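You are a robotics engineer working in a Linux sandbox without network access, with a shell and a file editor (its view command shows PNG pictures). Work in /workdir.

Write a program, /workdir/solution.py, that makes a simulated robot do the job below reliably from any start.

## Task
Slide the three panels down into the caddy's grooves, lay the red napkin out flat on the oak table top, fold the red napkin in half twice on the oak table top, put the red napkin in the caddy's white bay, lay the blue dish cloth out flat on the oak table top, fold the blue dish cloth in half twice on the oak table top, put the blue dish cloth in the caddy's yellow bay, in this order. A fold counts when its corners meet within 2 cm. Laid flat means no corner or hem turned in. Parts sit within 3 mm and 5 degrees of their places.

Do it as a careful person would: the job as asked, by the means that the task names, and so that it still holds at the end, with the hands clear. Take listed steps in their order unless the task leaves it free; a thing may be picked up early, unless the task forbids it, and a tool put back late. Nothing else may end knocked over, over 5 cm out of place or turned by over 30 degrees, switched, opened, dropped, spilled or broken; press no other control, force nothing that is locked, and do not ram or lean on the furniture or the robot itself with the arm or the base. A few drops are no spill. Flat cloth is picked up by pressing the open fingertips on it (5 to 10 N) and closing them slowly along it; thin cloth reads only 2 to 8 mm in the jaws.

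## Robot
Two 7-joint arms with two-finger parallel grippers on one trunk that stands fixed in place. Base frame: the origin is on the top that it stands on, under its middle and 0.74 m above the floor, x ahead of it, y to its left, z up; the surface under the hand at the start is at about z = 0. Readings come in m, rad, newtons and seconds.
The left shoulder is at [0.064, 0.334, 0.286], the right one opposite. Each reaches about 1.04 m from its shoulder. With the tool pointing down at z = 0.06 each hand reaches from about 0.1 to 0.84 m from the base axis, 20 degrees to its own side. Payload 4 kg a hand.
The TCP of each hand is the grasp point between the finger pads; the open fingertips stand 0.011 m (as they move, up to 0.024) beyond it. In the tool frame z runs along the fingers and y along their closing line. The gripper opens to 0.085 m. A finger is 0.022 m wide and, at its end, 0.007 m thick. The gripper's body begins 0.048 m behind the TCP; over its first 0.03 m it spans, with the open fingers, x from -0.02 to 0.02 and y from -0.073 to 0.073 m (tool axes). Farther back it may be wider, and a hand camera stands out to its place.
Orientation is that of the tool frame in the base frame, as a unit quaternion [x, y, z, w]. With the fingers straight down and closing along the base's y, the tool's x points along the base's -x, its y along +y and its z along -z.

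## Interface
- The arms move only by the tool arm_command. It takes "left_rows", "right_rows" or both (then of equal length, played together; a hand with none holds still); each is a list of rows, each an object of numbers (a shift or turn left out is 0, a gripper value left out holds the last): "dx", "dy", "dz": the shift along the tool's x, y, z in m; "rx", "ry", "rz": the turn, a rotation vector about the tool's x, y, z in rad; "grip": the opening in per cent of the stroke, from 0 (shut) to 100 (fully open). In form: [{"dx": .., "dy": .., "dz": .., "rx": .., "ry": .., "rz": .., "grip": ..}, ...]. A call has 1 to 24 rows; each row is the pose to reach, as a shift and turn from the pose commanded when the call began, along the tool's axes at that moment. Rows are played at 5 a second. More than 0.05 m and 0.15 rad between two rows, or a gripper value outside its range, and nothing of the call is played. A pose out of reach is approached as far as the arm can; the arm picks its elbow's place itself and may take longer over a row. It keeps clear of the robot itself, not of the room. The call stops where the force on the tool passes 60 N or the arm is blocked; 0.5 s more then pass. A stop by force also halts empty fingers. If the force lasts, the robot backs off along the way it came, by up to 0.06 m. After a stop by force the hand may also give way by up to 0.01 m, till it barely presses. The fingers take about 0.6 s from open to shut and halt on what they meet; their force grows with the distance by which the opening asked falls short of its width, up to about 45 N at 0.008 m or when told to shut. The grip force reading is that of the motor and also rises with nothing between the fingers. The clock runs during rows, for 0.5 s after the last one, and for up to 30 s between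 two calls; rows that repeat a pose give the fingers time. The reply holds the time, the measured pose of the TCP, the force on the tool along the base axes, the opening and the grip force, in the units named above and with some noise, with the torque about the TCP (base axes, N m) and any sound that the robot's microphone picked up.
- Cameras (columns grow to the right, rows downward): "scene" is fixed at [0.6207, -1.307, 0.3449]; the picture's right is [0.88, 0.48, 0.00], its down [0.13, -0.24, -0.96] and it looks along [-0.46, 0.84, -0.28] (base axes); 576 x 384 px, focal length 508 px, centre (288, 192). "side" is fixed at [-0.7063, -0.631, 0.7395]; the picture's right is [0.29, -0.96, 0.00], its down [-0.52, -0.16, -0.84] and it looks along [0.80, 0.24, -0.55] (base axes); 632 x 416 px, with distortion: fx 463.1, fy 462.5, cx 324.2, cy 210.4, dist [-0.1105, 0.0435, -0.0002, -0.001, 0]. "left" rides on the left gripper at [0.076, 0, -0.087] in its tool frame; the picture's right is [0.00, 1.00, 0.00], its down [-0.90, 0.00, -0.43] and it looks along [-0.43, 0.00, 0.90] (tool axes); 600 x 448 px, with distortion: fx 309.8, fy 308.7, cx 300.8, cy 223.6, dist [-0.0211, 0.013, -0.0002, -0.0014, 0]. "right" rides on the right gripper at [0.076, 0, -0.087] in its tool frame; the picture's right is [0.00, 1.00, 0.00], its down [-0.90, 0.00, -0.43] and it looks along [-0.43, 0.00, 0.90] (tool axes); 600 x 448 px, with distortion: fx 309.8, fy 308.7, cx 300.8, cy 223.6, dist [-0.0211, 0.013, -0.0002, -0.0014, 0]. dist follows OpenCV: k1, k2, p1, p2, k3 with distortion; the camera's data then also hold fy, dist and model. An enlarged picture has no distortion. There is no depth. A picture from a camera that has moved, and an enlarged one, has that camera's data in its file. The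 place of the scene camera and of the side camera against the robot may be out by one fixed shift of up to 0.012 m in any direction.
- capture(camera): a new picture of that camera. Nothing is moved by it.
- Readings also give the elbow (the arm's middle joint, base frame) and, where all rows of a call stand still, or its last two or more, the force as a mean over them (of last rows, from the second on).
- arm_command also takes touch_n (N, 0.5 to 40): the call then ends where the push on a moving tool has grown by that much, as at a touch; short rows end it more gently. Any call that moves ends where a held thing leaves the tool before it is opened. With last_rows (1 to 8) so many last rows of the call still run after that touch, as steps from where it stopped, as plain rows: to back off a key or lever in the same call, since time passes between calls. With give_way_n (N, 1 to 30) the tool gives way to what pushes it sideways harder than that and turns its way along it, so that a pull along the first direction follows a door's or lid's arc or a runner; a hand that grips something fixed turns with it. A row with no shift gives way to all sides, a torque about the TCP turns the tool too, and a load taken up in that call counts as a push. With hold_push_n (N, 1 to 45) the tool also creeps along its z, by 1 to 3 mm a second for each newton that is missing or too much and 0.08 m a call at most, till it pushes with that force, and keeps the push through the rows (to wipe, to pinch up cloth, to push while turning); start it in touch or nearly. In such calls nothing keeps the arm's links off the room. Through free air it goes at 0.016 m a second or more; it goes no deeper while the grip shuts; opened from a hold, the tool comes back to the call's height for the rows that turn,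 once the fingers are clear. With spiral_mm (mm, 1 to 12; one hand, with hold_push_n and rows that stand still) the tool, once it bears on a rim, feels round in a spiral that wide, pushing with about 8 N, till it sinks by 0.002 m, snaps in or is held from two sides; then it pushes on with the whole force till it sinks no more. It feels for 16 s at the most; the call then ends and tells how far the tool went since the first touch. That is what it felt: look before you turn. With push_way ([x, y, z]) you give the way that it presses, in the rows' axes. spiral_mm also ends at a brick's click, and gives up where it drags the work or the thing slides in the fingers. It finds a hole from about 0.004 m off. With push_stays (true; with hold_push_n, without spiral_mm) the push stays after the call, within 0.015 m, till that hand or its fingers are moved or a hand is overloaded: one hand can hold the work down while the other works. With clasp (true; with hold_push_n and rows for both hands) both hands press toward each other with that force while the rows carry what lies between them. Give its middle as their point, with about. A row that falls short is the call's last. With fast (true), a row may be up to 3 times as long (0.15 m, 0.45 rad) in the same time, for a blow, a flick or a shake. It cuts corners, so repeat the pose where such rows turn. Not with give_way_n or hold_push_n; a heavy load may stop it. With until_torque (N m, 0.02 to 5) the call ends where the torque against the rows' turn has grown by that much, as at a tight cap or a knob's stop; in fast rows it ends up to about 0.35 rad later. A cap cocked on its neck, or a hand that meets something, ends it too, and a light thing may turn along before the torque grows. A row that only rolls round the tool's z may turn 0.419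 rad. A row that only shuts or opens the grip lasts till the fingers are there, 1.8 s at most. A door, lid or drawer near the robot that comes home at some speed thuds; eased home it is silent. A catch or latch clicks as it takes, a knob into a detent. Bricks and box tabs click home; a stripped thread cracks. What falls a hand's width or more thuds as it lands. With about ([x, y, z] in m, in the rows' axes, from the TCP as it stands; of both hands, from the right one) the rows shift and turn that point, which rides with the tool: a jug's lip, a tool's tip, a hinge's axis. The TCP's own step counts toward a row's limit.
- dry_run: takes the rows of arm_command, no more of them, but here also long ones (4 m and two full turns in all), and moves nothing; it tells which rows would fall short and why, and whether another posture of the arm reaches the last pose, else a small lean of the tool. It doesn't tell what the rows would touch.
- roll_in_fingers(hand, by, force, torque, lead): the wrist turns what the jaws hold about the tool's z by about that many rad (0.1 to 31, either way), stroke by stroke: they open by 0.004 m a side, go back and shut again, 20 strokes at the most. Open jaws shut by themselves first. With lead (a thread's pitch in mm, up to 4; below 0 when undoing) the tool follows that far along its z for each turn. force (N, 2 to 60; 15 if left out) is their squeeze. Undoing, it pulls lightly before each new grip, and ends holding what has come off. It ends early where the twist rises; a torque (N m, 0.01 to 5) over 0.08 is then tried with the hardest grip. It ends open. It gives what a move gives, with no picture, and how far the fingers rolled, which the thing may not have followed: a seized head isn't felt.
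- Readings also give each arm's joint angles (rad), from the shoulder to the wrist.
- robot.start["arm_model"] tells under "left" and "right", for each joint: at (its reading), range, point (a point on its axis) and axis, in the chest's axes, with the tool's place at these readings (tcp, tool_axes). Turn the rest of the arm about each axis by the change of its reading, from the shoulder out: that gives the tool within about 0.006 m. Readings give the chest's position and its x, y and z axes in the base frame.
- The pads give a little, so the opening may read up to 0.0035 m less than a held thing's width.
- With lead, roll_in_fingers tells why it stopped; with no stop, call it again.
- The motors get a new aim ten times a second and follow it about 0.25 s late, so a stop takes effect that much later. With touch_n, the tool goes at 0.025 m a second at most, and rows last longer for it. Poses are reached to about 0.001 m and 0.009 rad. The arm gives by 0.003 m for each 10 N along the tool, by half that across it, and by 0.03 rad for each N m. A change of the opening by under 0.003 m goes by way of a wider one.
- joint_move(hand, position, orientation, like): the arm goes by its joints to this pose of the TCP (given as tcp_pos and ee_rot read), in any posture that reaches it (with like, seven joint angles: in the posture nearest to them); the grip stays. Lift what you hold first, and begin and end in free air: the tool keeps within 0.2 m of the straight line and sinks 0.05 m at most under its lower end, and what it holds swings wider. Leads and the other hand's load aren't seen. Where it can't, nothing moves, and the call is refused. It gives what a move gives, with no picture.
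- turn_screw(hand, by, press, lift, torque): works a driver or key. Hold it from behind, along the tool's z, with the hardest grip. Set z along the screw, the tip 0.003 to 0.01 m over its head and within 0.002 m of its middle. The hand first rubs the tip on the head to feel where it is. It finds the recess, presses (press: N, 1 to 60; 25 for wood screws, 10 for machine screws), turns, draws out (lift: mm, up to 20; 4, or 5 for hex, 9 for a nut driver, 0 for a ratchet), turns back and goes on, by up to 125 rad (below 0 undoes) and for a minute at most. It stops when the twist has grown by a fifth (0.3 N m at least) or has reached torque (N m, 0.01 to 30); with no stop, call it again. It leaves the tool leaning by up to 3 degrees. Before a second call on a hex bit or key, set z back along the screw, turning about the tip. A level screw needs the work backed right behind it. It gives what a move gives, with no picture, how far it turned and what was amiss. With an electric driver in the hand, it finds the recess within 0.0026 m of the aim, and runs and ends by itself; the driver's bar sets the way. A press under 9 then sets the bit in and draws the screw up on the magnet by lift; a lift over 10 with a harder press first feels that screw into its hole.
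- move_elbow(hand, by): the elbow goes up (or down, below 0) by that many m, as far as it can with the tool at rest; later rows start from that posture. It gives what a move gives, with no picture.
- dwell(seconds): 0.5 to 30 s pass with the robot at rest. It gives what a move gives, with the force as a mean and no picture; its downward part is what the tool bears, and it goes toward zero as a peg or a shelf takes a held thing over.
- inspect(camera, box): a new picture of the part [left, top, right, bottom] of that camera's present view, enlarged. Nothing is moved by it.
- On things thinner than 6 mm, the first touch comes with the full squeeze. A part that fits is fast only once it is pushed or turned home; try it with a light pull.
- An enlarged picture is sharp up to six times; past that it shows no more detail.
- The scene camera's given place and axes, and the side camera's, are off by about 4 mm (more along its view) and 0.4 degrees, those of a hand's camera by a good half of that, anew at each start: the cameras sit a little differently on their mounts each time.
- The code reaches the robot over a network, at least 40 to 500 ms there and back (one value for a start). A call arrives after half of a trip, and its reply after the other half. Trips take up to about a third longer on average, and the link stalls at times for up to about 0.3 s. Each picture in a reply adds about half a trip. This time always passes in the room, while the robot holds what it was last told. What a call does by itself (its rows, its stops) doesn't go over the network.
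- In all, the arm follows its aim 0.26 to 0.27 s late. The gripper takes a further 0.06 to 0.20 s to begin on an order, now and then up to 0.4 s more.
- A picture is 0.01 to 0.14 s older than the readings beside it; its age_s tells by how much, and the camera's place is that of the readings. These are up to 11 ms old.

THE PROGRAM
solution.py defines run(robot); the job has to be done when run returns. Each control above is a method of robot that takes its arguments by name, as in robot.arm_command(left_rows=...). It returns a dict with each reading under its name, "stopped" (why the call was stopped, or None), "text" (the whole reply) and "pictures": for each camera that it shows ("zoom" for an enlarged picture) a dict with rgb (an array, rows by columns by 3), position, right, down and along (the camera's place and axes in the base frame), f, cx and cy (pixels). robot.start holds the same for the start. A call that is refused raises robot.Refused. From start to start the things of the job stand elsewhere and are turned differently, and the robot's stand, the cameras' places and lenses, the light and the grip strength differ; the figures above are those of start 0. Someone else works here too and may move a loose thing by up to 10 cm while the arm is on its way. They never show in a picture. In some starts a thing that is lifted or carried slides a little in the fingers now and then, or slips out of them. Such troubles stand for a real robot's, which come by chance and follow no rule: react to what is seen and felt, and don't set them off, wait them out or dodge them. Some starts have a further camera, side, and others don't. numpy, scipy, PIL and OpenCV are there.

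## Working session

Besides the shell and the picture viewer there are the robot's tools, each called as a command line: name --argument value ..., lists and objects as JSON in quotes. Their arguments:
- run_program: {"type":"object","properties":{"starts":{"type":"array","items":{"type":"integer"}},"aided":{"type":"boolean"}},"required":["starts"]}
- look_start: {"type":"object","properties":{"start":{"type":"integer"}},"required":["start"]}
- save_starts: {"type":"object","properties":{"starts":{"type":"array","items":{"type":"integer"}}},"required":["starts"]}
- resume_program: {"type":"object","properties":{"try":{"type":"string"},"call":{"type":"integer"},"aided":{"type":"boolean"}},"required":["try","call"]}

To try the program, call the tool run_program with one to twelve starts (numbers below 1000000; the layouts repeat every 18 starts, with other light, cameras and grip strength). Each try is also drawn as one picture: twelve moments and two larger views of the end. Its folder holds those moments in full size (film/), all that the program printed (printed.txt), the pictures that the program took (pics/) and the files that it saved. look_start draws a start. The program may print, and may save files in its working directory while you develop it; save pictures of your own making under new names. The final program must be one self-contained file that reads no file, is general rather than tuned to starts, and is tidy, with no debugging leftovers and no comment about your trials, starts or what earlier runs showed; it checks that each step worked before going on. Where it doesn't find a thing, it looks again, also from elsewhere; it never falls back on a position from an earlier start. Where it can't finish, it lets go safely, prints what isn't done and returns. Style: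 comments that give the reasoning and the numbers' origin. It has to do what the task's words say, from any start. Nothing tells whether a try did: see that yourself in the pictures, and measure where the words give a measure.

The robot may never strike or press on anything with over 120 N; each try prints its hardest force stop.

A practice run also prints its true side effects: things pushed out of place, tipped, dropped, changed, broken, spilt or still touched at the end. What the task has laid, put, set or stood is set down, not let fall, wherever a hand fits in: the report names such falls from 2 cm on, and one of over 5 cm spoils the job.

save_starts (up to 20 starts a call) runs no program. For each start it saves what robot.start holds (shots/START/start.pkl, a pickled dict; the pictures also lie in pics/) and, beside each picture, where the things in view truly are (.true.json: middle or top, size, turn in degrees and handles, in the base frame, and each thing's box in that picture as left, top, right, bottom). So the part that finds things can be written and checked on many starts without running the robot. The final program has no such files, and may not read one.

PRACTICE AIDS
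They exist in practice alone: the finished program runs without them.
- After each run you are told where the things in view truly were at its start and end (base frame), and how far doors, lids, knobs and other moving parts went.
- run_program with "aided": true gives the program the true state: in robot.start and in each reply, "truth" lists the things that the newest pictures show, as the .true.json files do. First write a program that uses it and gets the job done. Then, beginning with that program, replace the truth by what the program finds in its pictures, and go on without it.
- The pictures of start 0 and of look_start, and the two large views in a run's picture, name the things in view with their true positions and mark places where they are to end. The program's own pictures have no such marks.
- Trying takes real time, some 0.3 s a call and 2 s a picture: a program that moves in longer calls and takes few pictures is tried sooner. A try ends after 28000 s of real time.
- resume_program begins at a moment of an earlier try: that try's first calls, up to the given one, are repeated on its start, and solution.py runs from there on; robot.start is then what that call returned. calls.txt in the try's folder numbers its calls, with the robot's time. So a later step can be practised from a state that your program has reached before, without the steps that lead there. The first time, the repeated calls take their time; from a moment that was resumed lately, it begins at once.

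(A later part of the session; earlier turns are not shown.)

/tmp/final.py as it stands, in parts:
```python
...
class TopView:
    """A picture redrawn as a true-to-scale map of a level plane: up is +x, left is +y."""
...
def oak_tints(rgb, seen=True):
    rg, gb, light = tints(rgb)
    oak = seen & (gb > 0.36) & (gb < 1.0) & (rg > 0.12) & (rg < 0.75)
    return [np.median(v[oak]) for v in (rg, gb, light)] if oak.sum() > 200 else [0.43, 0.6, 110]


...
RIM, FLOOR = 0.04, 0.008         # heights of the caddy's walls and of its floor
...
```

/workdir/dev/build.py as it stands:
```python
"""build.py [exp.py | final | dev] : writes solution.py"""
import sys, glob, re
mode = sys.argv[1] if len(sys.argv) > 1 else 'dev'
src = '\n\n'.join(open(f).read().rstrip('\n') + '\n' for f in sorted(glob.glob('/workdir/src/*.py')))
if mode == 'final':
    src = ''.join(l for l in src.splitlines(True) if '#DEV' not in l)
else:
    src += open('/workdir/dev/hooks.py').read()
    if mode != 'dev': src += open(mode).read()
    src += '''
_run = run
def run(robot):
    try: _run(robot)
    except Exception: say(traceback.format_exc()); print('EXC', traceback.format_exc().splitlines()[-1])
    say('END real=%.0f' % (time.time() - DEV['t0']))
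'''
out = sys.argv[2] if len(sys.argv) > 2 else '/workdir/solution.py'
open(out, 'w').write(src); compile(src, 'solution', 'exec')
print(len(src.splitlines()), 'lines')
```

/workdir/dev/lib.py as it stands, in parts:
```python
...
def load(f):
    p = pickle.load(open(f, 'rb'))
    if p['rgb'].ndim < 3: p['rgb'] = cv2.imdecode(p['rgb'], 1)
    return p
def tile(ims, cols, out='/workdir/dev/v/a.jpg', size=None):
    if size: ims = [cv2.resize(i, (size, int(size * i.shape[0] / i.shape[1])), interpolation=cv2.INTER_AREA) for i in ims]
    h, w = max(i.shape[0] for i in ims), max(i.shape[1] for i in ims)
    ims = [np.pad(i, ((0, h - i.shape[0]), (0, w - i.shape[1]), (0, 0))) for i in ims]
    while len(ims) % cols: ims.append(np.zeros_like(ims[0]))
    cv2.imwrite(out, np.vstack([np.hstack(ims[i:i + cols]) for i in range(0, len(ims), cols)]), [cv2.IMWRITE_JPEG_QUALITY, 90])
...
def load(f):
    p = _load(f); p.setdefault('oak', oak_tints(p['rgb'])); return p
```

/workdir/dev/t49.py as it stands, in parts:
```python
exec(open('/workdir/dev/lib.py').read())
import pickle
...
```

```bash
cd /workdir; grep -B4 -A1 "fell short" runs/02[3678]_start*/log.txt | cut -c1-230 | head -70
```

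```text
runs/023_start72/log.txt-#185 t=394 pinched real=714 l [0.308, 0.101, 0.025] w0.0047 F[1.0, -4.9, 6.0] j-0.1 | r [0.306, -0.128, 0.025] w0.0027 F[1.0, 3.6, 5.3] j0.0
runs/023_start72/log.txt-#186 t=396 pinched real=723 l [0.306, 0.106, 0.026] w0.0020 F[0.2, 0.7, 0.8] j-0.1 | r [0.305, -0.13, 0.025] w0.0019 F[0.4, 1.7, 7.0] j0.0
runs/023_start72/log.txt-#208 t=438 RESULT 031_red folds -1 A288 
runs/023_start72/log.txt-#210 t=447 ["left hand out of reach, approached as far as the arm can: row 13 (row 13: the arm would meet the robot's body; short by 0.01 m and 0.017 rad)"]
runs/023_start72/log.txt:#210 t=447 TROUBLE a hand fell short
runs/023_start72/log.txt-#210 t=447  real=913 l [0.045, 0.01, 0.178] w0.0504 F[0.2, -0.5, -0.4] j-0.5 | r [0.42, -0.3, 0.3] w0.0015 F[0.0, 0.8, -0.2] j0.7
runs/023_start72/log.txt-#224 t=487 ['right hand out of reach, approached as far as the arm can: row 16 (row 16: joint 6 at its end (1 is at the shoulder); short by 0.026 m and 0.07 rad)']
runs/023_start72/log.txt:#224 t=487 TROUBLE a hand fell short
runs/023_start72/log.txt-#224 t=487  real=1058 l [0.38, 0.461, 0.299] w0.0850 F[-0.1, 1.1, 0.4] j0.2 | r [0.41, 0.174, 0.38] w0.0018 F[-1.1, 0.8, -0.7] j0.3
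runs/023_start72/log.txt-#238 t=524 ['right hand out of reach, approached as far as the arm can: row 16 (row 16: joint 6 at its end (1 is at the shoulder); short by 0.026 m and 0.07 rad)']
runs/023_start72/log.txt:#238 t=524 TROUBLE a hand fell short
runs/023_start72/log.txt-#238 t=524  real=1209 l [0.38, 0.459, 0.302] w0.0850 F[-0.5, -0.3, 0.3] j0.2 | r [0.409, 0.171, 0.378] w0.0021 F[-0.4, -0.1, 0.3] j0.5
runs/023_start72/log.txt-#252 t=560 ['right hand out of reach, approached as far as the arm can: row 16 (row 16: joint 6 at its end (1 is at the shoulder); short by 0.025 m and 0.07 rad)']
runs/023_start72/log.txt:#252 t=560 TROUBLE a hand fell short
runs/023_start72/log.txt-#252 t=560  real=1364 l [0.38, 0.461, 0.301] w0.0852 F[0.1, 0.0, -1.1] j0.2 | r [0.408, 0.176, 0.378] w0.0024 F[-0.1, 0.1, 0.6] j0.4
--
runs/023_start75/log.txt-#123 t=286 pinched real=602 l [0.495, 0.015, 0.025] w0.0018 F[-3.3, -1.8, 7.9] j0.2 | r [0.388, -0.187, 0.025] w0.0017 F[0.3, 3.9, 6.8] j-0.0
runs/023_start75/log.txt-#130 t=303 RESULT 013_redspreadB folds -1 A705 s 269 269 260 269 m 1 13 12 22 b 7 19 14 50 g3
runs/023_start75/log.txt-#135 t=319 pinched real=681 l [0.302, -0.114, 0.025] w0.0015 F[3.6, 1.9, 7.2] j0.1 | r [0.525, -0.108, 0.025] w0.0020 F[-5.4, 2.2, 6.7] j-0.0
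runs/023_start75/log.txt-#148 t=359 ['left hand out of reach, approached as far as the arm can: row 10 (row 10: joint 6 at its end (1 is at the shoulder); short by 0.023 m and 0.07 rad)']
runs/023_start75/log.txt:#148 t=359 TROUBLE a hand fell short
runs/023_start75/log.txt-#148 t=359  real=830 l [0.41, -0.175, 0.377] w0.0020 F[-0.1, -1.0, -0.1] j0.0 | r [0.419, -0.46, 0.3] w0.0851 F[-0.5, 0.1, 0.6] j0.2
--
runs/023_start75/log.txt-#173 t=420  real=1061 l [0.4, 0.24, 0.3] w0.0850 F[-0.9, -0.1, -0.7] j0.1 | r [0.056, 0.086, 0.024] w0.0003 F[-0.5, -0.9, 6.2] j-0.3
runs/023_start75/log.txt-#191 t=458 RESULT 028_red folds -1 A167 
runs/023_start75/log.txt-#195 t=469 pinched real=1262 l [0.484, 0.27, 0.03] w0.0078 F[0.1, -0.2, 6.3] j-0.1 | r [0.423, -0.302, 0.303] w0.0851 F[0.0, -0.8, -0.1] j-0.0
runs/023_start75/log.txt-#207 t=501 ['left hand out of reach, approached as far as the arm can: row 10 (row 10: joint 6 at its end (1 is at the shoulder); short by 0.028 m and 0.07 rad)']
runs/023_start75/log.txt:#207 t=501 TROUBLE a hand fell short
runs/023_start75/log.txt-#207 t=501  real=1415 l [0.41, -0.174, 0.379] w0.0018 F[-0.1, 0.1, -0.1] j-0.1 | r [0.42, -0.459, 0.3] w0.0851 F[0.3, 0.1, 0.5] j0.2
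--
runs/023_start75/log.txt-#231 t=558 pinched real=1651 l [0.504, 0.26, 0.025] w0.0033 F[0.5, -1.9, 7.9] j0.0 | r [0.404, 0.123, 0.026] w0.0000 F[-0.1, 0.1, 8.6] j-0.8
runs/023_start75/log.txt-#231 t=558 TROUBLE a pinch missed
runs/023_start75/log.txt-#231 t=558  real=1651 l [0.504, 0.26, 0.025] w0.0033 F[0.5, -1.9, 7.9] j0.0 | r [0.404, 0.123, 0.026] w0.0000 F[-0.1, 0.1, 8.6] j-0.8
runs/023_start75/log.txt-#242 t=588 ['left hand out of reach, approached as far as the arm can: row 10 (row 10: joint 6 at its end (1 is at the shoulder); short by 0.022 m and 0.07 rad)']
runs/023_start75/log.txt:#242 t=588 TROUBLE a hand fell short
runs/023_start75/log.txt-#242 t=588  real=1767 l [0.409, -0.176, 0.378] w0.0014 F[-0.2, -0.3, -0.6] j-0.1 | r [0.42, -0.459, 0.299] w0.0852 F[0.3, -0.1, -1.0] j-0.0
runs/023_start75/log.txt-#254 t=622 ['left hand out of reach, approached as far as the arm can: row 10 (row 10: joint 6 at its end (1 is at the shoulder); short by 0.026 m and 0.07 rad)']
runs/023_start75/log.txt:#254 t=622 TROUBLE a hand fell short
runs/023_start75/log.txt-#254 t=622  real=1900 l [0.41, -0.175, 0.379] w0.0018 F[-0.4, -0.5, -0.2] j-0.1 | r [0.419, -0.46, 0.3] w0.0852 F[-0.2, 0.3, -0.7] j0.0
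--
runs/023_start75/log.txt-#279 t=688 pinched real=2234 l [0.454, 0.266, 0.034] w0.0068 F[-1.1, -1.1, 3.7] j0.3 | r [0.368, 0.146, 0.026] w0.0015 F[0.6, 1.6, 3.1] j-0.3
runs/023_start75/log.txt-#299 t=734 RESULT 055_red folds -1 A143 
runs/023_start75/log.txt-#303 t=746 pinched real=2494 l [0.528, 0.259, 0.031] w0.0108 F[-0.2, 0.7, 8.6] j0.1 | r [0.422, -0.3, 0.3] w0.0847 F[-0.2, 0.4, -0.2] j-0.9
runs/023_start75/log.txt-#315 t=780 ['left hand out of reach, approached as far as the arm can: row 10 (row 10: joint 6 at its end (1 is at the shoulder); short by 0.026 m and 0.07 rad)']
runs/023_start75/log.txt:#315 t=780 TROUBLE a hand fell short
runs/023_start75/log.txt-#315 t=780  real=2641 l [0.406, -0.177, 0.377] w0.0015 F[-1.5, 0.1, -0.7] j0.0 | r [0.422, -0.461, 0.3] w0.0847 F[-0.5, -1.0, -0.3] j-0.2
runs/023_start75/log.txt-#327 t=814 ['left hand out of reach, approached as far as the arm can: row 10 (row 10: joint 6 at its end (1 is at the shoulder); short by 0.025 m and 0.07 rad)']
runs/023_start75/log.txt:#327 t=814 TROUBLE a hand fell short
runs/023_start75/log.txt-#327 t=814  real=2764 l [0.412, -0.176, 0.375] w0.0015 F[-0.9, -0.3, -0.4] j-0.0 | r [0.421, -0.461, 0.3] w0.0847 F[-0.1, -0.2, 0.5] j-0.2
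```

```bash
cd /workdir; python3 dev/build.py final; cp solution.py dev/final_029.py; head -20 solution.py
```

```text
1740 lines
import re
from contextlib import suppress
from itertools import combinations, product

import cv2
import numpy as np
from scipy.optimize import least_squares, minimize
from scipy.spatial.transform import Rotation

# ---------------------------------------------------------------------------------------------
# Geometry. Metres, radians and newtons, in the base frame.
# ---------------------------------------------------------------------------------------------

HANDS = ('left', 'right')
OTHER = {'left': 'right', 'right': 'left'}
SIDE = {'left': 1, 'right': -1}
BASE = {'left': np.array([0.06, 0.33]), 'right': np.array([0.06, -0.33])}    # the arms' first axes
SHOULDER_Z, UPPER_ARM, FOREARM, HAND = 0.286, 0.42, 0.314, 0.31              # from the arm model
CAMERA = np.array([0.076, 0.0, -0.087])      # the hand camera in the tool frame
TIP = 0.025                                  # TCP height at which half-shut fingertips touch the table
```

```bash
cd /workdir; python3 - <<'EOF'
f='src/a_core.py'; s=open(f).read()
open(f,'w').write('''"""Fits three panels into the linen caddy, then lays out, folds twice and puts away the napkin and the dish cloth.

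Everything is found with the hand cameras. Each step is looked at before the next one begins: a panel that is
not seated is taken up again, and a cloth whose fold is not neat is laid out and folded anew."""

'''+s)
EOF
python3 dev/build.py final; cp solution.py dev/final_029.py; python3 -c "import solution; print(solution.run)"; rm -rf __pycache__
```

```text
1745 lines
<function run at 0x7f3560354860>
```

run_program --starts '[132,133,134,135,136,137,138,139,140,141,142,143]'

```text
start 132: the program ran to its end; ended at 1863 s after 684 calls; force stops 0; side effects: none; picture: runs/029_start132/film.png
truly, at the start (base frame, m): linen caddy middle [0.198, -0.524, 0.02], turned -83.0 degrees; caddy panel middle [0.097, -0.75, 0.043], turned -6.0 degrees; caddy panel middle [0.092, -0.795, 0.043], turned -6.0 degrees; caddy panel middle [0.087, -0.841, 0.043], turned -6.0 degrees; red napkin middle [0.336, 0.238, 0.016]; oak table top top [0.33, -0.28, 0.0], turned 90.0 degrees; caddy's white bay top [0.102, -0.536, 0.008], turned -83.0 degrees; blue dish cloth middle [0.331, -0.828, 0.02]; caddy's yellow bay top [0.295, -0.512, 0.008], turned -83.0 degrees
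truly, at the end (base frame, m): linen caddy middle [0.197, -0.527, 0.02], turned -83.0 degrees; caddy panel middle [0.003, -0.549, 0.041], turned -83.0 degrees; caddy panel middle [0.197, -0.527, 0.041], turned -83.0 degrees; caddy panel middle [0.391, -0.505, 0.041], turned -83.0 degrees; red napkin middle [0.101, -0.561, 0.013]; oak table top top [0.33, -0.28, 0.0], turned 90.0 degrees; caddy's white bay top [0.1, -0.538, 0.008], turned -83.0 degrees; blue dish cloth middle [0.291, -0.543, 0.015]; caddy's yellow bay top [0.294, -0.516, 0.008], turned -83.0 degrees
truly, parts that move: white praline box left side turns from 90 (shut) to 0 (open) degrees: 0 at the start, 0 to 0 on the way, 0 at the end; white praline box left front ear turns from 90 (shut) to 0 (open) degrees: -0 at the start, -0 to -0 on the way, -0 at the end; white praline box inner wall turns from 90 (shut) to 0 (open) degrees: 0 at the start, 0 to 0 on the way, 0 at the end; white praline box wall top turns from 90 (shut) to 0 (open) degrees: -0 at the start, -0 to -0 on the way, -0 at the end; white praline box front wall turns from 90 (shut) to 0 (open) degrees: -0 at the start, -0 to -0 on the way, -0 at the end; door lever turns from 0 (shut) to 40 (open) degrees: -0 at the start, -0 to -0 on the way, -0 at the end; white praline box left back ear turns from 90 (shut) to 0 (open) degrees: 0 at the start, 0 to 0 on the way, 0 at the end
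Looking at the red cloth again: a pinch missed.
The red cloth does not lie neatly in its bay.
Laying the red cloth out anew.
Laying the red cloth out anew.
The job is done.

start 133: the program ran to its end; ended at 830 s after 309 calls; force stops 0; side effects: none; picture: runs/029_start133/film.png
truly, at the start (base frame, m): linen caddy middle [0.2, -0.545, 0.02], turned -90.0 degrees; caddy panel middle [0.069, -0.743, 0.043], turned 7.0 degrees; caddy panel middle [0.075, -0.789, 0.043], turned 7.0 degrees; caddy panel middle [0.081, -0.834, 0.043], turned 7.0 degrees; red napkin middle [0.372, 0.271, 0.013]; oak table top top [0.33, -0.28, 0.0], turned 90.0 degrees; caddy's white bay top [0.102, -0.544, 0.008], turned -90.0 degrees; blue dish cloth middle [0.347, -0.848, 0.022]; caddy's yellow bay top [0.297, -0.545, 0.008], turned -90.0 degrees
truly, at the end (base frame, m): linen caddy middle [0.195, -0.546, 0.02], turned -91.0 degrees; caddy panel middle [0.0, -0.544, 0.041], turned -91.0 degrees; caddy panel middle [0.196, -0.547, 0.041], turned -91.0 degrees; caddy panel middle [0.391, -0.549, 0.041], turned -91.0 degrees; red napkin middle [0.096, -0.561, 0.02]; oak table top top [0.33, -0.28, 0.0], turned 90.0 degrees; caddy's white bay top [0.098, -0.545, 0.008], turned -91.0 degrees; blue dish cloth middle [0.284, -0.575, 0.014]; caddy's yellow bay top [0.293, -0.548, 0.008], turned -91.0 degrees
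truly, parts that move: white praline box left side turns from 90 (shut) to 0 (open) degrees: 0 at the start, 0 to 0 on the way, 0 at the end; white praline box left front ear turns from 90 (shut) to 0 (open) degrees: -0 at the start, -0 to -0 on the way, -0 at the end; white praline box inner wall turns from 90 (shut) to 0 (open) degrees: 0 at the start, 0 to 0 on the way, 0 at the end; white praline box front wall turns from 90 (shut) to 0 (open) degrees: -0 at the start, -0 to -0 on the way, -0 at the end; white praline box wall top turns from 90 (shut) to 0 (open) degrees: -0 at the start, -0 to -0 on the way, -0 at the end; white praline box right front ear turns from 90 (shut) to 0 (open) degrees: -0 at the start, -0 to -0 on the way, -0 at the end; door lever turns from 0 (shut) to 40 (open) degrees: -0 at the start, -0 to -0 on the way, -0 at the end; white praline box lid flap turns from 90 (shut) to 0 (open) degrees: 0 at the start, 0 to 0 on the way, 0 at the end
Looking at the blue cloth again: a pinch missed.
The job is done.

start 134: the program ran to its end; ended at 4154 s after 1497 calls; force stops 0; side effects: none; picture: runs/029_start134/film.png
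truly, at the start (base frame, m): linen caddy middle [0.185, -0.554, 0.02], turned -88.0 degrees; caddy panel middle [0.076, -0.759, 0.043], turned 9.0 degrees; caddy panel middle [0.083, -0.804, 0.043], turned 9.0 degrees; caddy panel middle [0.091, -0.85, 0.043], turned 9.0 degrees; red napkin middle [0.335, 0.287, 0.014]; oak table top top [0.33, -0.28, 0.0], turned 90.0 degrees; caddy's white bay top [0.088, -0.558, 0.008], turned -88.0 degrees; blue dish cloth middle [0.362, -0.831, 0.015]; caddy's yellow bay top [0.283, -0.55, 0.008], turned -88.0 degrees
truly, at the end (base frame, m): linen caddy middle [0.185, -0.555, 0.02], turned -88.0 degrees; caddy panel middle [-0.01, -0.563, 0.041], turned -88.0 degrees; caddy panel middle [0.184, -0.554, 0.041], turned -88.0 degrees; caddy panel middle [0.38, -0.547, 0.041], turned -87.0 degrees; red napkin middle [0.088, -0.58, 0.018]; oak table top top [0.33, -0.28, 0.0], turned 90.0 degrees; caddy's white bay top [0.087, -0.559, 0.008], turned -88.0 degrees; blue dish cloth middle [0.27, -0.576, 0.014]; caddy's yellow bay top [0.282, -0.551, 0.008], turned -88.0 degrees
truly, parts that move: white praline box front wall turns from 90 (shut) to 0 (open) degrees: -0 at the start, -0 to -0 on the way, -0 at the end; white praline box wall top turns from 90 (shut) to 0 (open) degrees: -0 at the start, -0 to -0 on the way, -0 at the end; white praline box right front ear turns from 90 (shut) to 0 (open) degrees: -0 at the start, -0 to -0 on the way, -0 at the end; white praline box right side turns from 90 (shut) to 0 (open) degrees: 0 at the start, 0 to 0 on the way, 0 at the end; white praline box inner wall turns from 90 (shut) to 0 (open) degrees: 0 at the start, 0 to 0 on the way, 0 at the end; door lever turns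 from 0 (shut) to 40 (open) degrees: -0 at the start, -0 to -0 on the way, -0 at the end; white praline box back wall turns from 90 (shut) to 0 (open) degrees: -0 at the start, -0 to -0 on the way, -0 at the end; white praline box lid flap turns from 90 (shut) to 0 (open) degrees: 0 at the start, 0 to 0 on the way, 0 at the end
Laying the red cloth out anew.
Laying the red cloth out anew.
Looking at the red cloth again: a pinch missed.
Laying the red cloth out anew.
The blue cloth does not lie neatly in its bay.
Laying the blue cloth out anew.
Laying the blue cloth out anew.
Laying the blue cloth out anew.
The job is done.

start 135: the program ran to its end; ended at 2903 s after 1171 calls; force stops 0; side effects: none; picture: runs/029_start135/film.png
truly, at the start (base frame, m): linen caddy middle [0.173, -0.564, 0.02], turned -86.0 degrees; caddy panel middle [0.054, -0.779, 0.043], turned 1.0 degrees; caddy panel middle [0.055, -0.825, 0.043], turned 1.0 degrees; caddy panel middle [0.056, -0.871, 0.043], turned 1.0 degrees; red napkin middle [0.415, 0.24, 0.015]; oak table top top [0.33, -0.28, 0.0], turned 90.0 degrees; caddy's white bay top [0.076, -0.571, 0.008], turned -86.0 degrees; blue dish cloth middle [0.315, -0.845, 0.018]; caddy's yellow bay top [0.271, -0.558, 0.008], turned -86.0 degrees
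truly, at the end (base frame, m): linen caddy middle [0.173, -0.567, 0.02], turned -86.0 degrees; caddy panel middle [-0.022, -0.579, 0.041], turned -86.0 degrees; caddy panel middle [0.173, -0.566, 0.041], turned -86.0 degrees; caddy panel middle [0.367, -0.554, 0.041], turned -86.0 degrees; red napkin middle [0.071, -0.593, 0.017]; oak table top top [0.33, -0.28, 0.0], turned 90.0 degrees; caddy's white bay top [0.075, -0.573, 0.008], turned -86.0 degrees; blue dish cloth middle [0.262, -0.578, 0.014]; caddy's yellow bay top [0.27, -0.56, 0.008], turned -86.0 degrees
The red cloth does not lie neatly in its bay.
Laying the red cloth out anew.
Looking at the red cloth again: a pinch missed.
Looking at the red cloth again: a pinch missed.
The red cloth does not lie neatly in its bay.
Laying the red cloth out anew.
Looking at the blue cloth again: a pinch missed.
The job is done.

start 136: the program ran to its end; ended at 4054 s after 1573 calls; force stops 0; side effects: none; picture: runs/029_start136/film.png
truly, at the start (base frame, m): linen caddy middle [0.192, -0.543, 0.02], turned -89.0 degrees; caddy panel middle [0.09, -0.777, 0.043], turned -13.0 degrees; caddy panel middle [0.08, -0.822, 0.043], turned -13.0 degrees; caddy panel middle [0.069, -0.867, 0.043], turned -13.0 degrees; red napkin middle [0.359, 0.245, 0.013]; oak table top top [0.33, -0.28, 0.0], turned 90.0 degrees; caddy's white bay top [0.095, -0.545, 0.008], turned -89.0 degrees; blue dish cloth middle [0.346, -0.815, 0.021]; caddy's yellow bay top [0.29, -0.542, 0.008], turned -89.0 degrees
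truly, at the end (base frame, m): linen caddy middle [0.19, -0.544, 0.02], turned -89.0 degrees; caddy panel middle [-0.006, -0.546, 0.041], turned -89.0 degrees; caddy panel middle [0.189, -0.544, 0.041], turned -89.0 degrees; caddy panel middle [0.385, -0.543, 0.041], turned -89.0 degrees; red napkin middle [0.084, -0.572, 0.014]; oak table top top [0.33, -0.28, 0.0], turned 90.0 degrees; caddy's white bay top [0.092, -0.545, 0.008], turned -89.0 degrees; blue dish cloth middle [0.279, -0.565, 0.014]; caddy's yellow bay top [0.287, -0.543, 0.008], turned -89.0 degrees
truly, parts that move: door lever turns from 0 (shut) to 40 (open) degrees: -0 at the start, -0 to -0 on the way, -0 at the end
Looking at the panels again: the panel has slid down in the fingers.
Laying the red cloth out anew.
Laying the red cloth out anew.
Laying the red cloth out anew.
Looking at the red cloth again: a pinch missed.
Laying the red cloth out anew.
Laying the red cloth out anew.
Laying the red cloth out anew.
The job is done.

start 137: the program ran to its end; ended at 2655 s after 1005 calls; force stops 0; side effects: none; picture: runs/029_start137/film.png
truly, at the start (base frame, m): linen caddy middle [0.185, -0.557, 0.02], turned -88.0 degrees; caddy panel middle [0.09, -0.786, 0.043], turned -17.0 degrees; caddy panel middle [0.076, -0.83, 0.043], turned -17.0 degrees; caddy panel middle [0.062, -0.874, 0.043], turned -17.0 degrees; red napkin middle [0.364, 0.289, 0.015]; oak table top top [0.33, -0.28, 0.0], turned 90.0 degrees; caddy's white bay top [0.087, -0.561, 0.008], turned -88.0 degrees; blue dish cloth middle [0.391, -0.848, 0.019]; caddy's yellow bay top [0.282, -0.554, 0.008], turned -88.0 degrees
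truly, at the end (base frame, m): linen caddy middle [0.18, -0.563, 0.02], turned -88.0 degrees; caddy panel middle [-0.015, -0.569, 0.041], turned -88.0 degrees; caddy panel middle [0.181, -0.563, 0.041], turned -88.0 degrees; caddy panel middle [0.375, -0.555, 0.041], turned -88.0 degrees; red napkin middle [0.081, -0.586, 0.014]; oak table top top [0.33, -0.28, 0.0], turned 90.0 degrees; caddy's white bay top [0.083, -0.566, 0.008], turned -88.0 degrees; blue dish cloth middle [0.268, -0.575, 0.014]; caddy's yellow bay top [0.278, -0.559, 0.008], turned -88.0 degrees
truly, parts that move: door lever turns from 0 (shut) to 40 (open) degrees: -0 at the start, -0 to -0 on the way, -0 at the end; white praline box left front ear turns from 90 (shut) to 0 (open) degrees: -0 at the start, -0 to -0 on the way, -0 at the end; white praline box lid flap turns from 90 (shut) to 0 (open) degrees: 0 at the start, 0 to 0 on the way, 0 at the end; white praline box left side turns from 90 (shut) to 0 (open) degrees: 0 at the start, 0 to 0 on the way, 0 at the end; white praline box front wall turns from 90 (shut) to 0 (open) degrees: -0 at the start, -0 to -0 on the way, -0 at the end; white praline box right front ear turns from 90 (shut) to 0 (open) degrees: -0 at the start, -0 to -0 on the way, -0 at the end; white praline box wall top turns from 90 (shut) to 0 (open) degrees: -0 at the start, -0 to -0 on the way, -0 at the end; white praline box inner wall turns from 90 (shut) to 0 (open) degrees: 0 at the start, 0 to 0 on the way, 0 at the end
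Looking at the panels again: stopped in row 12 (right hand): the held thing left the tool; the commanded pose is now the measured one.
Looking at the panels again: the fingers met something.
Laying the red cloth out anew.
Laying the red cloth out anew.
Looking at the red cloth again: a pinch missed.
Laying the red cloth out anew.
The job is done.

start 138: the program ran to its end; ended at 1175 s after 483 calls; force stops 0; side effects: none; picture: runs/029_start138/film.png
truly, at the start (base frame, m): linen caddy middle [0.197, -0.573, 0.02], turned -85.0 degrees; caddy panel middle [0.064, -0.765, 0.043], turned -4.0 degrees; caddy panel middle [0.061, -0.811, 0.043], turned -4.0 degrees; caddy panel middle [0.058, -0.856, 0.043], turned -4.0 degrees; red napkin middle [0.396, 0.182, 0.012]; oak table top top [0.33, -0.28, 0.0], turned 90.0 degrees; caddy's white bay top [0.099, -0.581, 0.008], turned -85.0 degrees; blue dish cloth middle [0.321, -0.875, 0.015]; caddy's yellow bay top [0.294, -0.565, 0.008], turned -85.0 degrees
truly, at the end (base frame, m): linen caddy middle [0.202, -0.576, 0.02], turned -86.0 degrees; caddy panel middle [0.007, -0.591, 0.041], turned -86.0 degrees; caddy panel middle [0.201, -0.576, 0.041], turned -86.0 degrees; caddy panel middle [0.396, -0.561, 0.041], turned -86.0 degrees; red napkin middle [0.104, -0.604, 0.015]; oak table top top [0.33, -0.28, 0.0], turned 90.0 degrees; caddy's white bay top [0.104, -0.583, 0.008], turned -86.0 degrees; blue dish cloth middle [0.298, -0.603, 0.015]; caddy's yellow bay top [0.299, -0.568, 0.008], turned -86.0 degrees
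truly, parts that move: door lever turns from 0 (shut) to 40 (open) degrees: -0 at the start, -0 to -0 on the way, -0 at the end
The red cloth does not lie neatly in its bay.
Laying the red cloth out anew.
Looking at the red cloth again: a pinch missed.
Looking at the blue cloth again: a pinch missed.
Looking at the blue cloth again: a pinch missed.
The job is done.

start 139: the program ran to its end; ended at 3304 s after 1315 calls; force stops 1, the hardest at 60 N; side effects: none; picture: runs/029_start139/film.png
truly, at the start (base frame, m): linen caddy middle [0.209, -0.55, 0.02], turned -83.0 degrees; caddy panel middle [0.077, -0.779, 0.043], turned 4.0 degrees; caddy panel middle [0.08, -0.825, 0.043], turned 4.0 degrees; caddy panel middle [0.083, -0.871, 0.043], turned 4.0 degrees; red napkin middle [0.396, 0.241, 0.015]; oak table top top [0.33, -0.28, 0.0], turned 90.0 degrees; caddy's white bay top [0.112, -0.562, 0.008], turned -83.0 degrees; blue dish cloth middle [0.331, -0.828, 0.02]; caddy's yellow bay top [0.306, -0.538, 0.008], turned -83.0 degrees
truly, at the end (base frame, m): linen caddy middle [0.202, -0.553, 0.02], turned -84.0 degrees; caddy panel middle [0.008, -0.574, 0.041], turned -84.0 degrees; caddy panel middle [0.202, -0.552, 0.041], turned -84.0 degrees; caddy panel middle [0.396, -0.532, 0.041], turned -84.0 degrees; red napkin middle [0.106, -0.591, 0.019]; oak table top top [0.33, -0.28, 0.0], turned 90.0 degrees; caddy's white bay top [0.105, -0.563, 0.008], turned -84.0 degrees; blue dish cloth middle [0.297, -0.575, 0.02]; caddy's yellow bay top [0.299, -0.542, 0.008], turned -84.0 degrees
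truly, parts that move: white praline box front wall turns from 90 (shut) to 0 (open) degrees: -0 at the start, -0 to -0 on the way, -0 at the end; white praline box inner wall turns from 90 (shut) to 0 (open) degrees: 0 at the start, 0 to 0 on the way, 0 at the end; white praline box wall top turns from 90 (shut) to 0 (open) degrees: -0 at the start, -0 to -0 on the way, -0 at the end; white praline box back wall turns from 90 (shut) to 0 (open) degrees: -0 at the start, -0 to -0 on the way, -0 at the end; white praline box right side turns from 90 (shut) to 0 (open) degrees: 0 at the start, 0 to 0 on the way, 0 at the end; white praline box right front ear turns from 90 (shut) to 0 (open) degrees: -0 at the start, -0 to -0 on the way, -0 at the end; door lever turns from 0 (shut) to 40 (open) degrees: -0 at the start, -0 to -0 on the way, -0 at the end; white praline box lid flap turns from 90 (shut) to 0 (open) degrees: 0 at the start, 0 to 0 on the way, 0 at the end
The red cloth does not lie neatly in its bay.
Laying the red cloth out anew.
Looking at the red cloth again: a corner has slipped.
Looking at the red cloth again: stopped in row 4 (left hand): the force on the tool passed its limit at 60 N (the readings are from after the stop); the commanded pose is now the measured one.
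Looking at the red cloth again: a corner has slipped.
Looking at the red cloth again: a pinch missed.
The red cloth does not lie neatly in its bay.
Laying the red cloth out anew.
Looking at the red cloth again: a pinch missed.
Laying the red cloth out anew.
Looking at the blue cloth again: a pinch missed.
The job is done.

start 140: the program ran to its end; ended at 4433 s after 1725 calls; force stops 0; side effects: none; picture: runs/029_start140/film.png
truly, at the start (base frame, m): linen caddy middle [0.189, -0.55, 0.02], turned -92.0 degrees; caddy panel middle [0.103, -0.726, 0.043], turned -12.0 degrees; caddy panel middle [0.093, -0.771, 0.043], turned -12.0 degrees; caddy panel middle [0.083, -0.816, 0.043], turned -12.0 degrees; red napkin middle [0.402, 0.253, 0.015]; oak table top top [0.33, -0.28, 0.0], turned 90.0 degrees; caddy's white bay top [0.092, -0.547, 0.008], turned -92.0 degrees; blue dish cloth middle [0.316, -0.839, 0.019]; caddy's yellow bay top [0.287, -0.553, 0.008], turned -92.0 degrees
truly, at the end (base frame, m): linen caddy middle [0.187, -0.551, 0.02], turned -92.0 degrees; caddy panel middle [-0.008, -0.543, 0.041], turned -92.0 degrees; caddy panel middle [0.187, -0.551, 0.041], turned -92.0 degrees; caddy panel middle [0.382, -0.558, 0.041], turned -92.0 degrees; red napkin middle [0.082, -0.559, 0.012]; oak table top top [0.33, -0.28, 0.0], turned 90.0 degrees; caddy's white bay top [0.09, -0.547, 0.008], turned -92.0 degrees; blue dish cloth middle [0.276, -0.585, 0.015]; caddy's yellow bay top [0.285, -0.554, 0.008], turned -92.0 degrees
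truly, parts that move: white praline box inner wall turns from 90 (shut) to 0 (open) degrees: 0 at the start, 0 to 0 on the way, 0 at the end; white praline box wall top turns from 90 (shut) to 0 (open) degrees: -0 at the start, -0 to -0 on the way, -0 at the end; white praline box front wall turns from 90 (shut) to 0 (open) degrees: -0 at the start, -0 to -0 on the way, -0 at the end; white praline box right front ear turns from 90 (shut) to 0 (open) degrees: -0 at the start, -0 to -0 on the way, -0 at the end; white praline box back wall turns from 90 (shut) to 0 (open) degrees: -0 at the start, -0 to -0 on the way, -0 at the end; white praline box right side turns from 90 (shut) to 0 (open) degrees: 0 at the start, 0 to 0 on the way, 0 at the end; white praline box right back ear turns from 90 (shut) to 0 (open) degrees: 0 at the start, 0 to 0 on the way, 0 at the end
Looking at the red cloth again: the inner layers are not held.
Looking at the red cloth again: stopped in row 3 (left hand): the held thing left the tool; the commanded pose is now the measured one.
Looking at the red cloth again: a pinch missed.
The red cloth does not lie neatly in its bay.
Laying the red cloth out anew.
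Looking at the red cloth again: a pinch missed.
Laying the red cloth out anew.
The red cloth does not lie neatly in its bay.
Laying the red cloth out anew.
Looking at the blue cloth again: a pinch missed.
The job is done.

start 141: the program ran to its end; ended at 2875 s after 987 calls; force stops 0; side effects: none; picture: runs/029_start141/film.png
truly, at the start (base frame, m): linen caddy middle [0.165, -0.578, 0.02], turned -84.0 degrees; caddy panel middle [0.089, -0.768, 0.043], turned -14.0 degrees; caddy panel middle [0.078, -0.813, 0.043], turned -14.0 degrees; caddy panel middle [0.067, -0.858, 0.043], turned -14.0 degrees; red napkin middle [0.377, 0.233, 0.015]; oak table top top [0.33, -0.28, 0.0], turned 90.0 degrees; caddy's white bay top [0.068, -0.587, 0.008], turned -84.0 degrees; blue dish cloth middle [0.369, -0.843, 0.024]; caddy's yellow bay top [0.262, -0.568, 0.008], turned -84.0 degrees
truly, at the end (base frame, m): linen caddy middle [0.164, -0.581, 0.02], turned -85.0 degrees; caddy panel middle [-0.03, -0.598, 0.041], turned -85.0 degrees; caddy panel middle [0.164, -0.581, 0.041], turned -85.0 degrees; caddy panel middle [0.358, -0.564, 0.041], turned -85.0 degrees; red napkin middle [0.064, -0.616, 0.014]; oak table top top [0.33, -0.28, 0.0], turned 90.0 degrees; caddy's white bay top [0.067, -0.589, 0.008], turned -85.0 degrees; blue dish cloth middle [0.259, -0.594, 0.02]; caddy's yellow bay top [0.261, -0.572, 0.008], turned -85.0 degrees
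truly, parts that move: white praline box front wall turns from 90 (shut) to 0 (open) degrees: -0 at the start, -0 to -0 on the way, -0 at the end; white praline box right side turns from 90 (shut) to 0 (open) degrees: 0 at the start, 0 to 0 on the way, 0 at the end; white praline box right front ear turns from 90 (shut) to 0 (open) degrees: -0 at the start, -0 to -0 on the way, -0 at the end; white praline box back wall turns from 90 (shut) to 0 (open) degrees: -0 at the start, -0 to -0 on the way, -0 at the end; white praline box wall top turns from 90 (shut) to 0 (open) degrees: -0 at the start, -0 to -0 on the way, -0 at the end; white praline box inner wall turns from 90 (shut) to 0 (open) degrees: 0 at the start, 0 to 0 on the way, 0 at the end; door lever turns from 0 (shut) to 40 (open) degrees: -0 at the start, -0 to -0 on the way, -0 at the end
Laying the red cloth out anew.
Laying the red cloth out anew.
Looking at the red cloth again: stopped in row 9 (right hand): the held thing left the tool; the commanded pose is now the measured one.
Looking at the red cloth again: a pinch missed.
Laying the red cloth out anew.
Looking at the blue cloth again: a pinch missed.
The job is done.

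start 142: the program ran to its end; ended at 4828 s after 1915 calls; force stops 0; side effects: none; picture: runs/029_start142/film.png
truly, at the start (base frame, m): linen caddy middle [0.244, -0.529, 0.02], turned 94.0 degrees; caddy panel middle [0.063, -0.76, 0.043], turned -5.0 degrees; caddy panel middle [0.059, -0.806, 0.043], turned -5.0 degrees; caddy panel middle [0.054, -0.851, 0.043], turned -5.0 degrees; red napkin middle [0.365, 0.313, 0.015]; oak table top top [0.33, -0.28, 0.0], turned 90.0 degrees; caddy's white bay top [0.341, -0.522, 0.008], turned 94.0 degrees; blue dish cloth middle [0.331, -0.828, 0.02]; caddy's yellow bay top [0.146, -0.535, 0.008], turned 94.0 degrees
truly, at the end (base frame, m): linen caddy middle [0.241, -0.532, 0.02], turned 94.0 degrees; caddy panel middle [0.046, -0.545, 0.041], turned -86.0 degrees; caddy panel middle [0.242, -0.532, 0.041], turned -86.0 degrees; caddy panel middle [0.436, -0.518, 0.041], turned -86.0 degrees; red napkin middle [0.448, 0.028, 0.002]; oak table top top [0.33, -0.28, 0.0], turned 90.0 degrees; caddy's white bay top [0.339, -0.525, 0.008], turned 94.0 degrees; blue dish cloth middle [0.331, -0.828, 0.02]; caddy's yellow bay top [0.144, -0.539, 0.008], turned 94.0 degrees
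truly, parts that move: door lever turns from 0 (shut) to 40 (open) degrees: -0 at the start, -0 to -0 on the way, -0 at the end
Looking at the panels again: the panel has slid down in the fingers.
Laying the red cloth out anew.
Laying the red cloth out anew.
Laying the red cloth out anew.
Laying the red cloth out anew.
Looking at the red cloth again: a pinch missed.
Looking at the red cloth again: a pinch missed.
Laying the red cloth out anew.
Laying the red cloth out anew.
Looking at the red cloth again: the inner layers are not held.
Looking at the red cloth again: a corner has slipped.
Stopped, as it has not come to lie in its bay, neatly folded. Not done: laying out, folding and putting away the red napkin; laying out, folding and putting away the blue dish cloth; making sure that the red napkin still lies folded in its bay.

start 143: the program ran to its end; ended at 2259 s after 815 calls; force stops 0; side effects: none; picture: runs/029_start143/film.png
truly, at the start (base frame, m): linen caddy middle [0.203, -0.545, 0.02], turned 104.0 degrees; caddy panel middle [0.078, -0.748, 0.043], turned 7.0 degrees; caddy panel middle [0.084, -0.793, 0.043], turned 7.0 degrees; caddy panel middle [0.09, -0.839, 0.043], turned 7.0 degrees; red napkin middle [0.287, 0.281, 0.014]; oak table top top [0.33, -0.28, 0.0], turned 90.0 degrees; caddy's white bay top [0.298, -0.521, 0.008], turned 104.0 degrees; blue dish cloth middle [0.331, -0.828, 0.02]; caddy's yellow bay top [0.109, -0.569, 0.008], turned 104.0 degrees
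truly, at the end (base frame, m): linen caddy middle [0.194, -0.55, 0.02], turned 104.0 degrees; caddy panel middle [0.004, -0.596, 0.041], turned -76.0 degrees; caddy panel middle [0.194, -0.55, 0.041], turned -76.0 degrees; caddy panel middle [0.383, -0.504, 0.041], turned -76.0 degrees; red napkin middle [0.279, -0.547, 0.015]; oak table top top [0.33, -0.28, 0.0], turned 90.0 degrees; caddy's white bay top [0.289, -0.527, 0.008], turned 104.0 degrees; blue dish cloth middle [0.094, -0.594, 0.016]; caddy's yellow bay top [0.099, -0.573, 0.008], turned 104.0 degrees
truly, parts that move: door lever turns from 0 (shut) to 40 (open) degrees: -0 at the start, -0 to -0 on the way, -0 at the end
Looking at the red cloth again: a corner has slipped.
Laying the red cloth out anew.
Laying the blue cloth out anew.
Looking at the blue cloth again: stopped in row 18 (right hand): the held thing left the tool; the commanded pose is now the measured one.
Laying the blue cloth out anew.
The job is done.
```

```bash
cd /workdir; cmp solution.py dev/final_029.py && echo same; ls runs/029_start132 runs/029_start132/film; ls runs/029_start132/pics | tail -20; cat runs/029_start132/pics/$(ls runs/029_start132/pics | grep json | tail -1); cat dev/lib.py; cat dev/sheet.py
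```

```text
same
runs/029_start132:
calls.txt
film
film.png
pics
printed.txt
solution.py

runs/029_start132/film:
00_0s.png
01_52s.png
02_101s.png
03_164s.png
04_280s.png
05_442s.png
06_622s.png
07_813s.png
08_1004s.png
09_1241s.png
10_1529s.png
11_1863s.png
660_zoom.json
660_zoom.png
671_zoom.json
671_zoom.png
683_zoom.json
683_zoom.png
697_zoom.json
697_zoom.png
709_zoom.json
709_zoom.png
725_zoom.json
725_zoom.png
728_zoom.json
728_zoom.png
741_right.json
741_right.png
746_zoom.json
746_zoom.png
749_zoom.json
749_zoom.png
{"position": [0.0984, -0.5403, 0.5013], "right": [0.0046, -1.0, -0.0035], "down": [-0.9713, -0.0053, 0.2378], "along": [-0.2378, 0.0023, -0.9713], "f": 513.8, "cx": 300.1, "cy": 375.6, "age_s": 0.035}import glob, pickle, os, sys
src = '\n\n'.join(open(f).read() for f in sorted(glob.glob('/workdir/src/*.py')))
exec(compile(src, 'src', 'exec'))
_cwd = os.getcwd(); os.chdir('/tmp'); exec(open('/workdir/dev/hooks.py').read()); os.chdir(_cwd)
def load(f):
    p = pickle.load(open(f, 'rb'))
    if p['rgb'].ndim < 3: p['rgb'] = cv2.imdecode(p['rgb'], 1)
    return p
def tile(ims, cols, out='/workdir/dev/v/a.jpg', size=None):
    if size: ims = [cv2.resize(i, (size, int(size * i.shape[0] / i.shape[1])), interpolation=cv2.INTER_AREA) for i in ims]
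    h, w = max(i.shape[0] for i in ims), max(i.shape[1] for i in ims)
    ims = [np.pad(i, ((0, h - i.shape[0]), (0, w - i.shape[1]), (0, 0))) for i in ims]
    while len(ims) % cols: ims.append(np.zeros_like(ims[0]))
    cv2.imwrite(out, np.vstack([np.hstack(ims[i:i + cols]) for i in range(0, len(ims), cols)]), [cv2.IMWRITE_JPEG_QUALITY, 90])
_load = load
def load(f):
    p = _load(f); p.setdefault('oak', oak_tints(p['rgb'])); return p
#!/usr/bin/env python3
"""sheet.py out cols width files... : contact sheet"""
import sys, cv2, numpy as np, os
def sheet(out, cols, w, files):
    ims=[]
    for f in files:
        im=cv2.imread(f) if isinstance(f,str) else f
        h=int(w*0.75)
        s=min(w/im.shape[1],h/im.shape[0])
        im=cv2.resize(im,None,fx=s,fy=s,interpolation=cv2.INTER_AREA if s<1 else cv2.INTER_CUBIC)
        c=np.zeros((h,w,3),np.uint8); c[:min(h,im.shape[0]),:min(w,im.shape[1])]=im[:h,:w]
        if isinstance(f,str): cv2.putText(c,os.path.basename(f)[:-4],(3,14),0,0.45,(0,255,255),1)
        ims.append(c)
    while len(ims)%cols: ims.append(np.zeros_like(ims[0]))
    cv2.imwrite(out,np.vstack([np.hstack(ims[i:i+cols]) for i in range(0,len(ims),cols)]),[cv2.IMWRITE_JPEG_QUALITY,90])
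if __name__=='__main__':
    sheet(sys.argv[1],int(sys.argv[2]),int(sys.argv[3]),sys.argv[4:])
```

View /workdir/runs/029_start134/film.png

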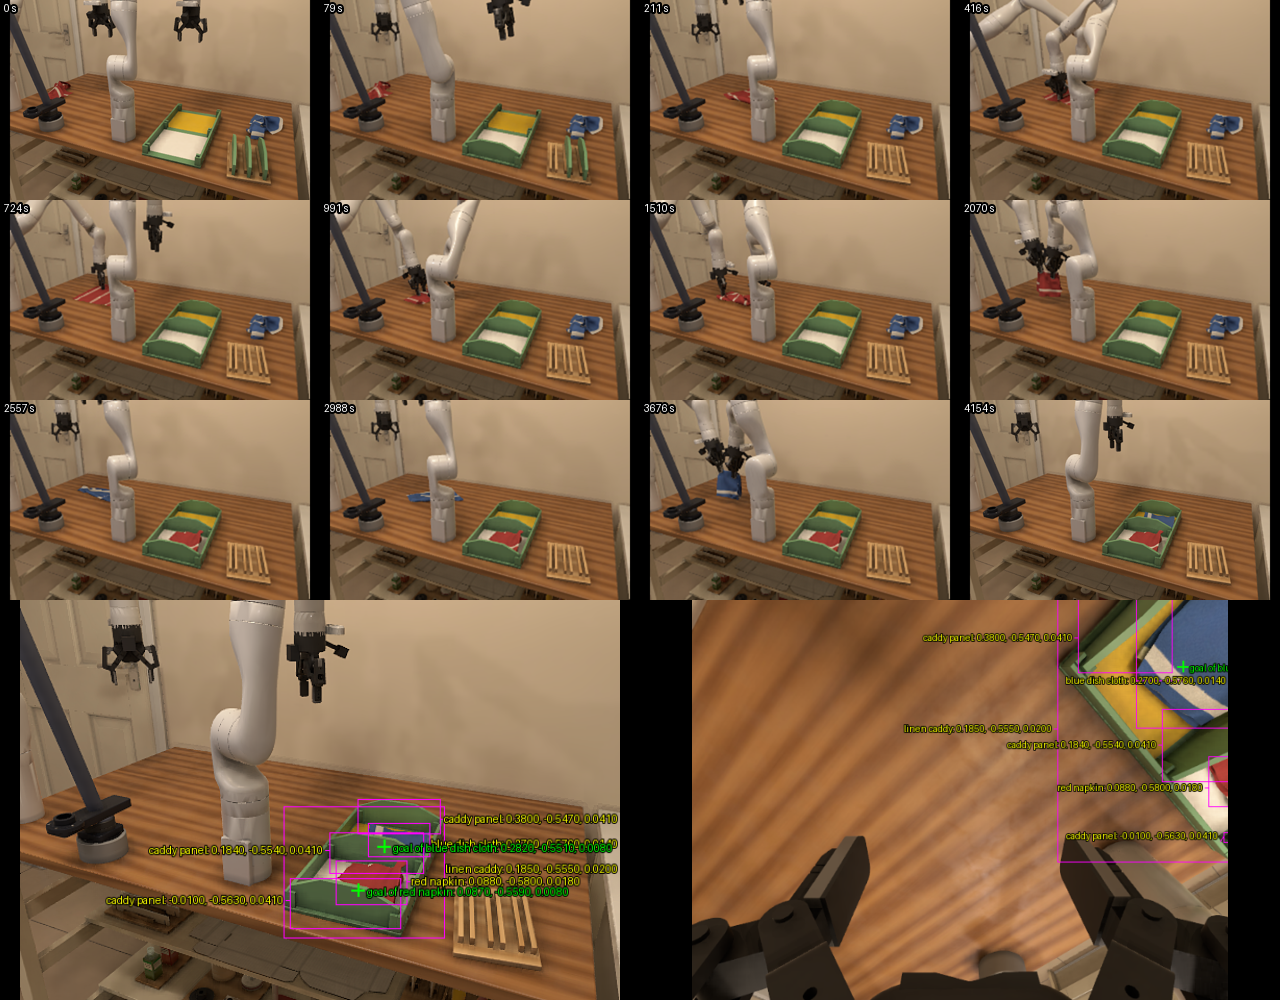

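```bash
cd /workdir; cat > dev/t51.py <<'EOF'
exec(open('/workdir/dev/lib.py').read())
import json
def pic(f):
    p={k:(np.array(v) if isinstance(v,list) else v) for k,v in json.load(open(f[:-4]+'.json')).items()}
    p['rgb']=cv2.imread(f)[:,:,::-1].copy(); p['oak']=oak_tints(p['rgb']); return p
def zooms(s): return sorted(glob.glob('/workdir/runs/029_start%d/pics/*_zoom.png'%s),key=lambda f:int(os.path.basename(f).split('_')[0]))
BAYS={132:((.1,-.538),(.294,-.516)),133:((.098,-.545),(.293,-.548)),134:((.087,-.559),(.282,-.551)),135:((.075,-.573),(.27,-.56)),136:((.092,-.545),(.287,-.543)),
137:((.083,-.566),(.278,-.559)),138:((.104,-.583),(.299,-.568)),139:((.105,-.563),(.299,-.542)),140:((.09,-.547),(.285,-.554)),141:((.067,-.589),(.261,-.572)),143:((.289,-.527),(.099,-.573))}
def label(im,t):
    im=np.ascontiguousarray(im[:,:,::-1]); cv2.putText(im,t,(4,18),0,0.55,(0,0,0),3); cv2.putText(im,t,(4,18),0,0.55,(255,255,255),1); return im
if __name__=='__main__':
  for k,colour in enumerate(('red','blue')):
    ims=[]
    for s,b in BAYS.items():
        p=pic(zooms(s)[-1-k]); v=TopView(p,b[k],0.115,FLOOR+0.005,0.0006)
        im=label(v.rgb,'%d %s'%(s,colour)); cv2.line(im,(10,im.shape[0]-8),(10+33,im.shape[0]-8),(255,0,255),3); ims.append(im)
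    tile(ims,4,'/workdir/dev/v/%s.jpg'%'ab'[k])
EOF
python3 dev/t51.py
```

```text
(no output)
```

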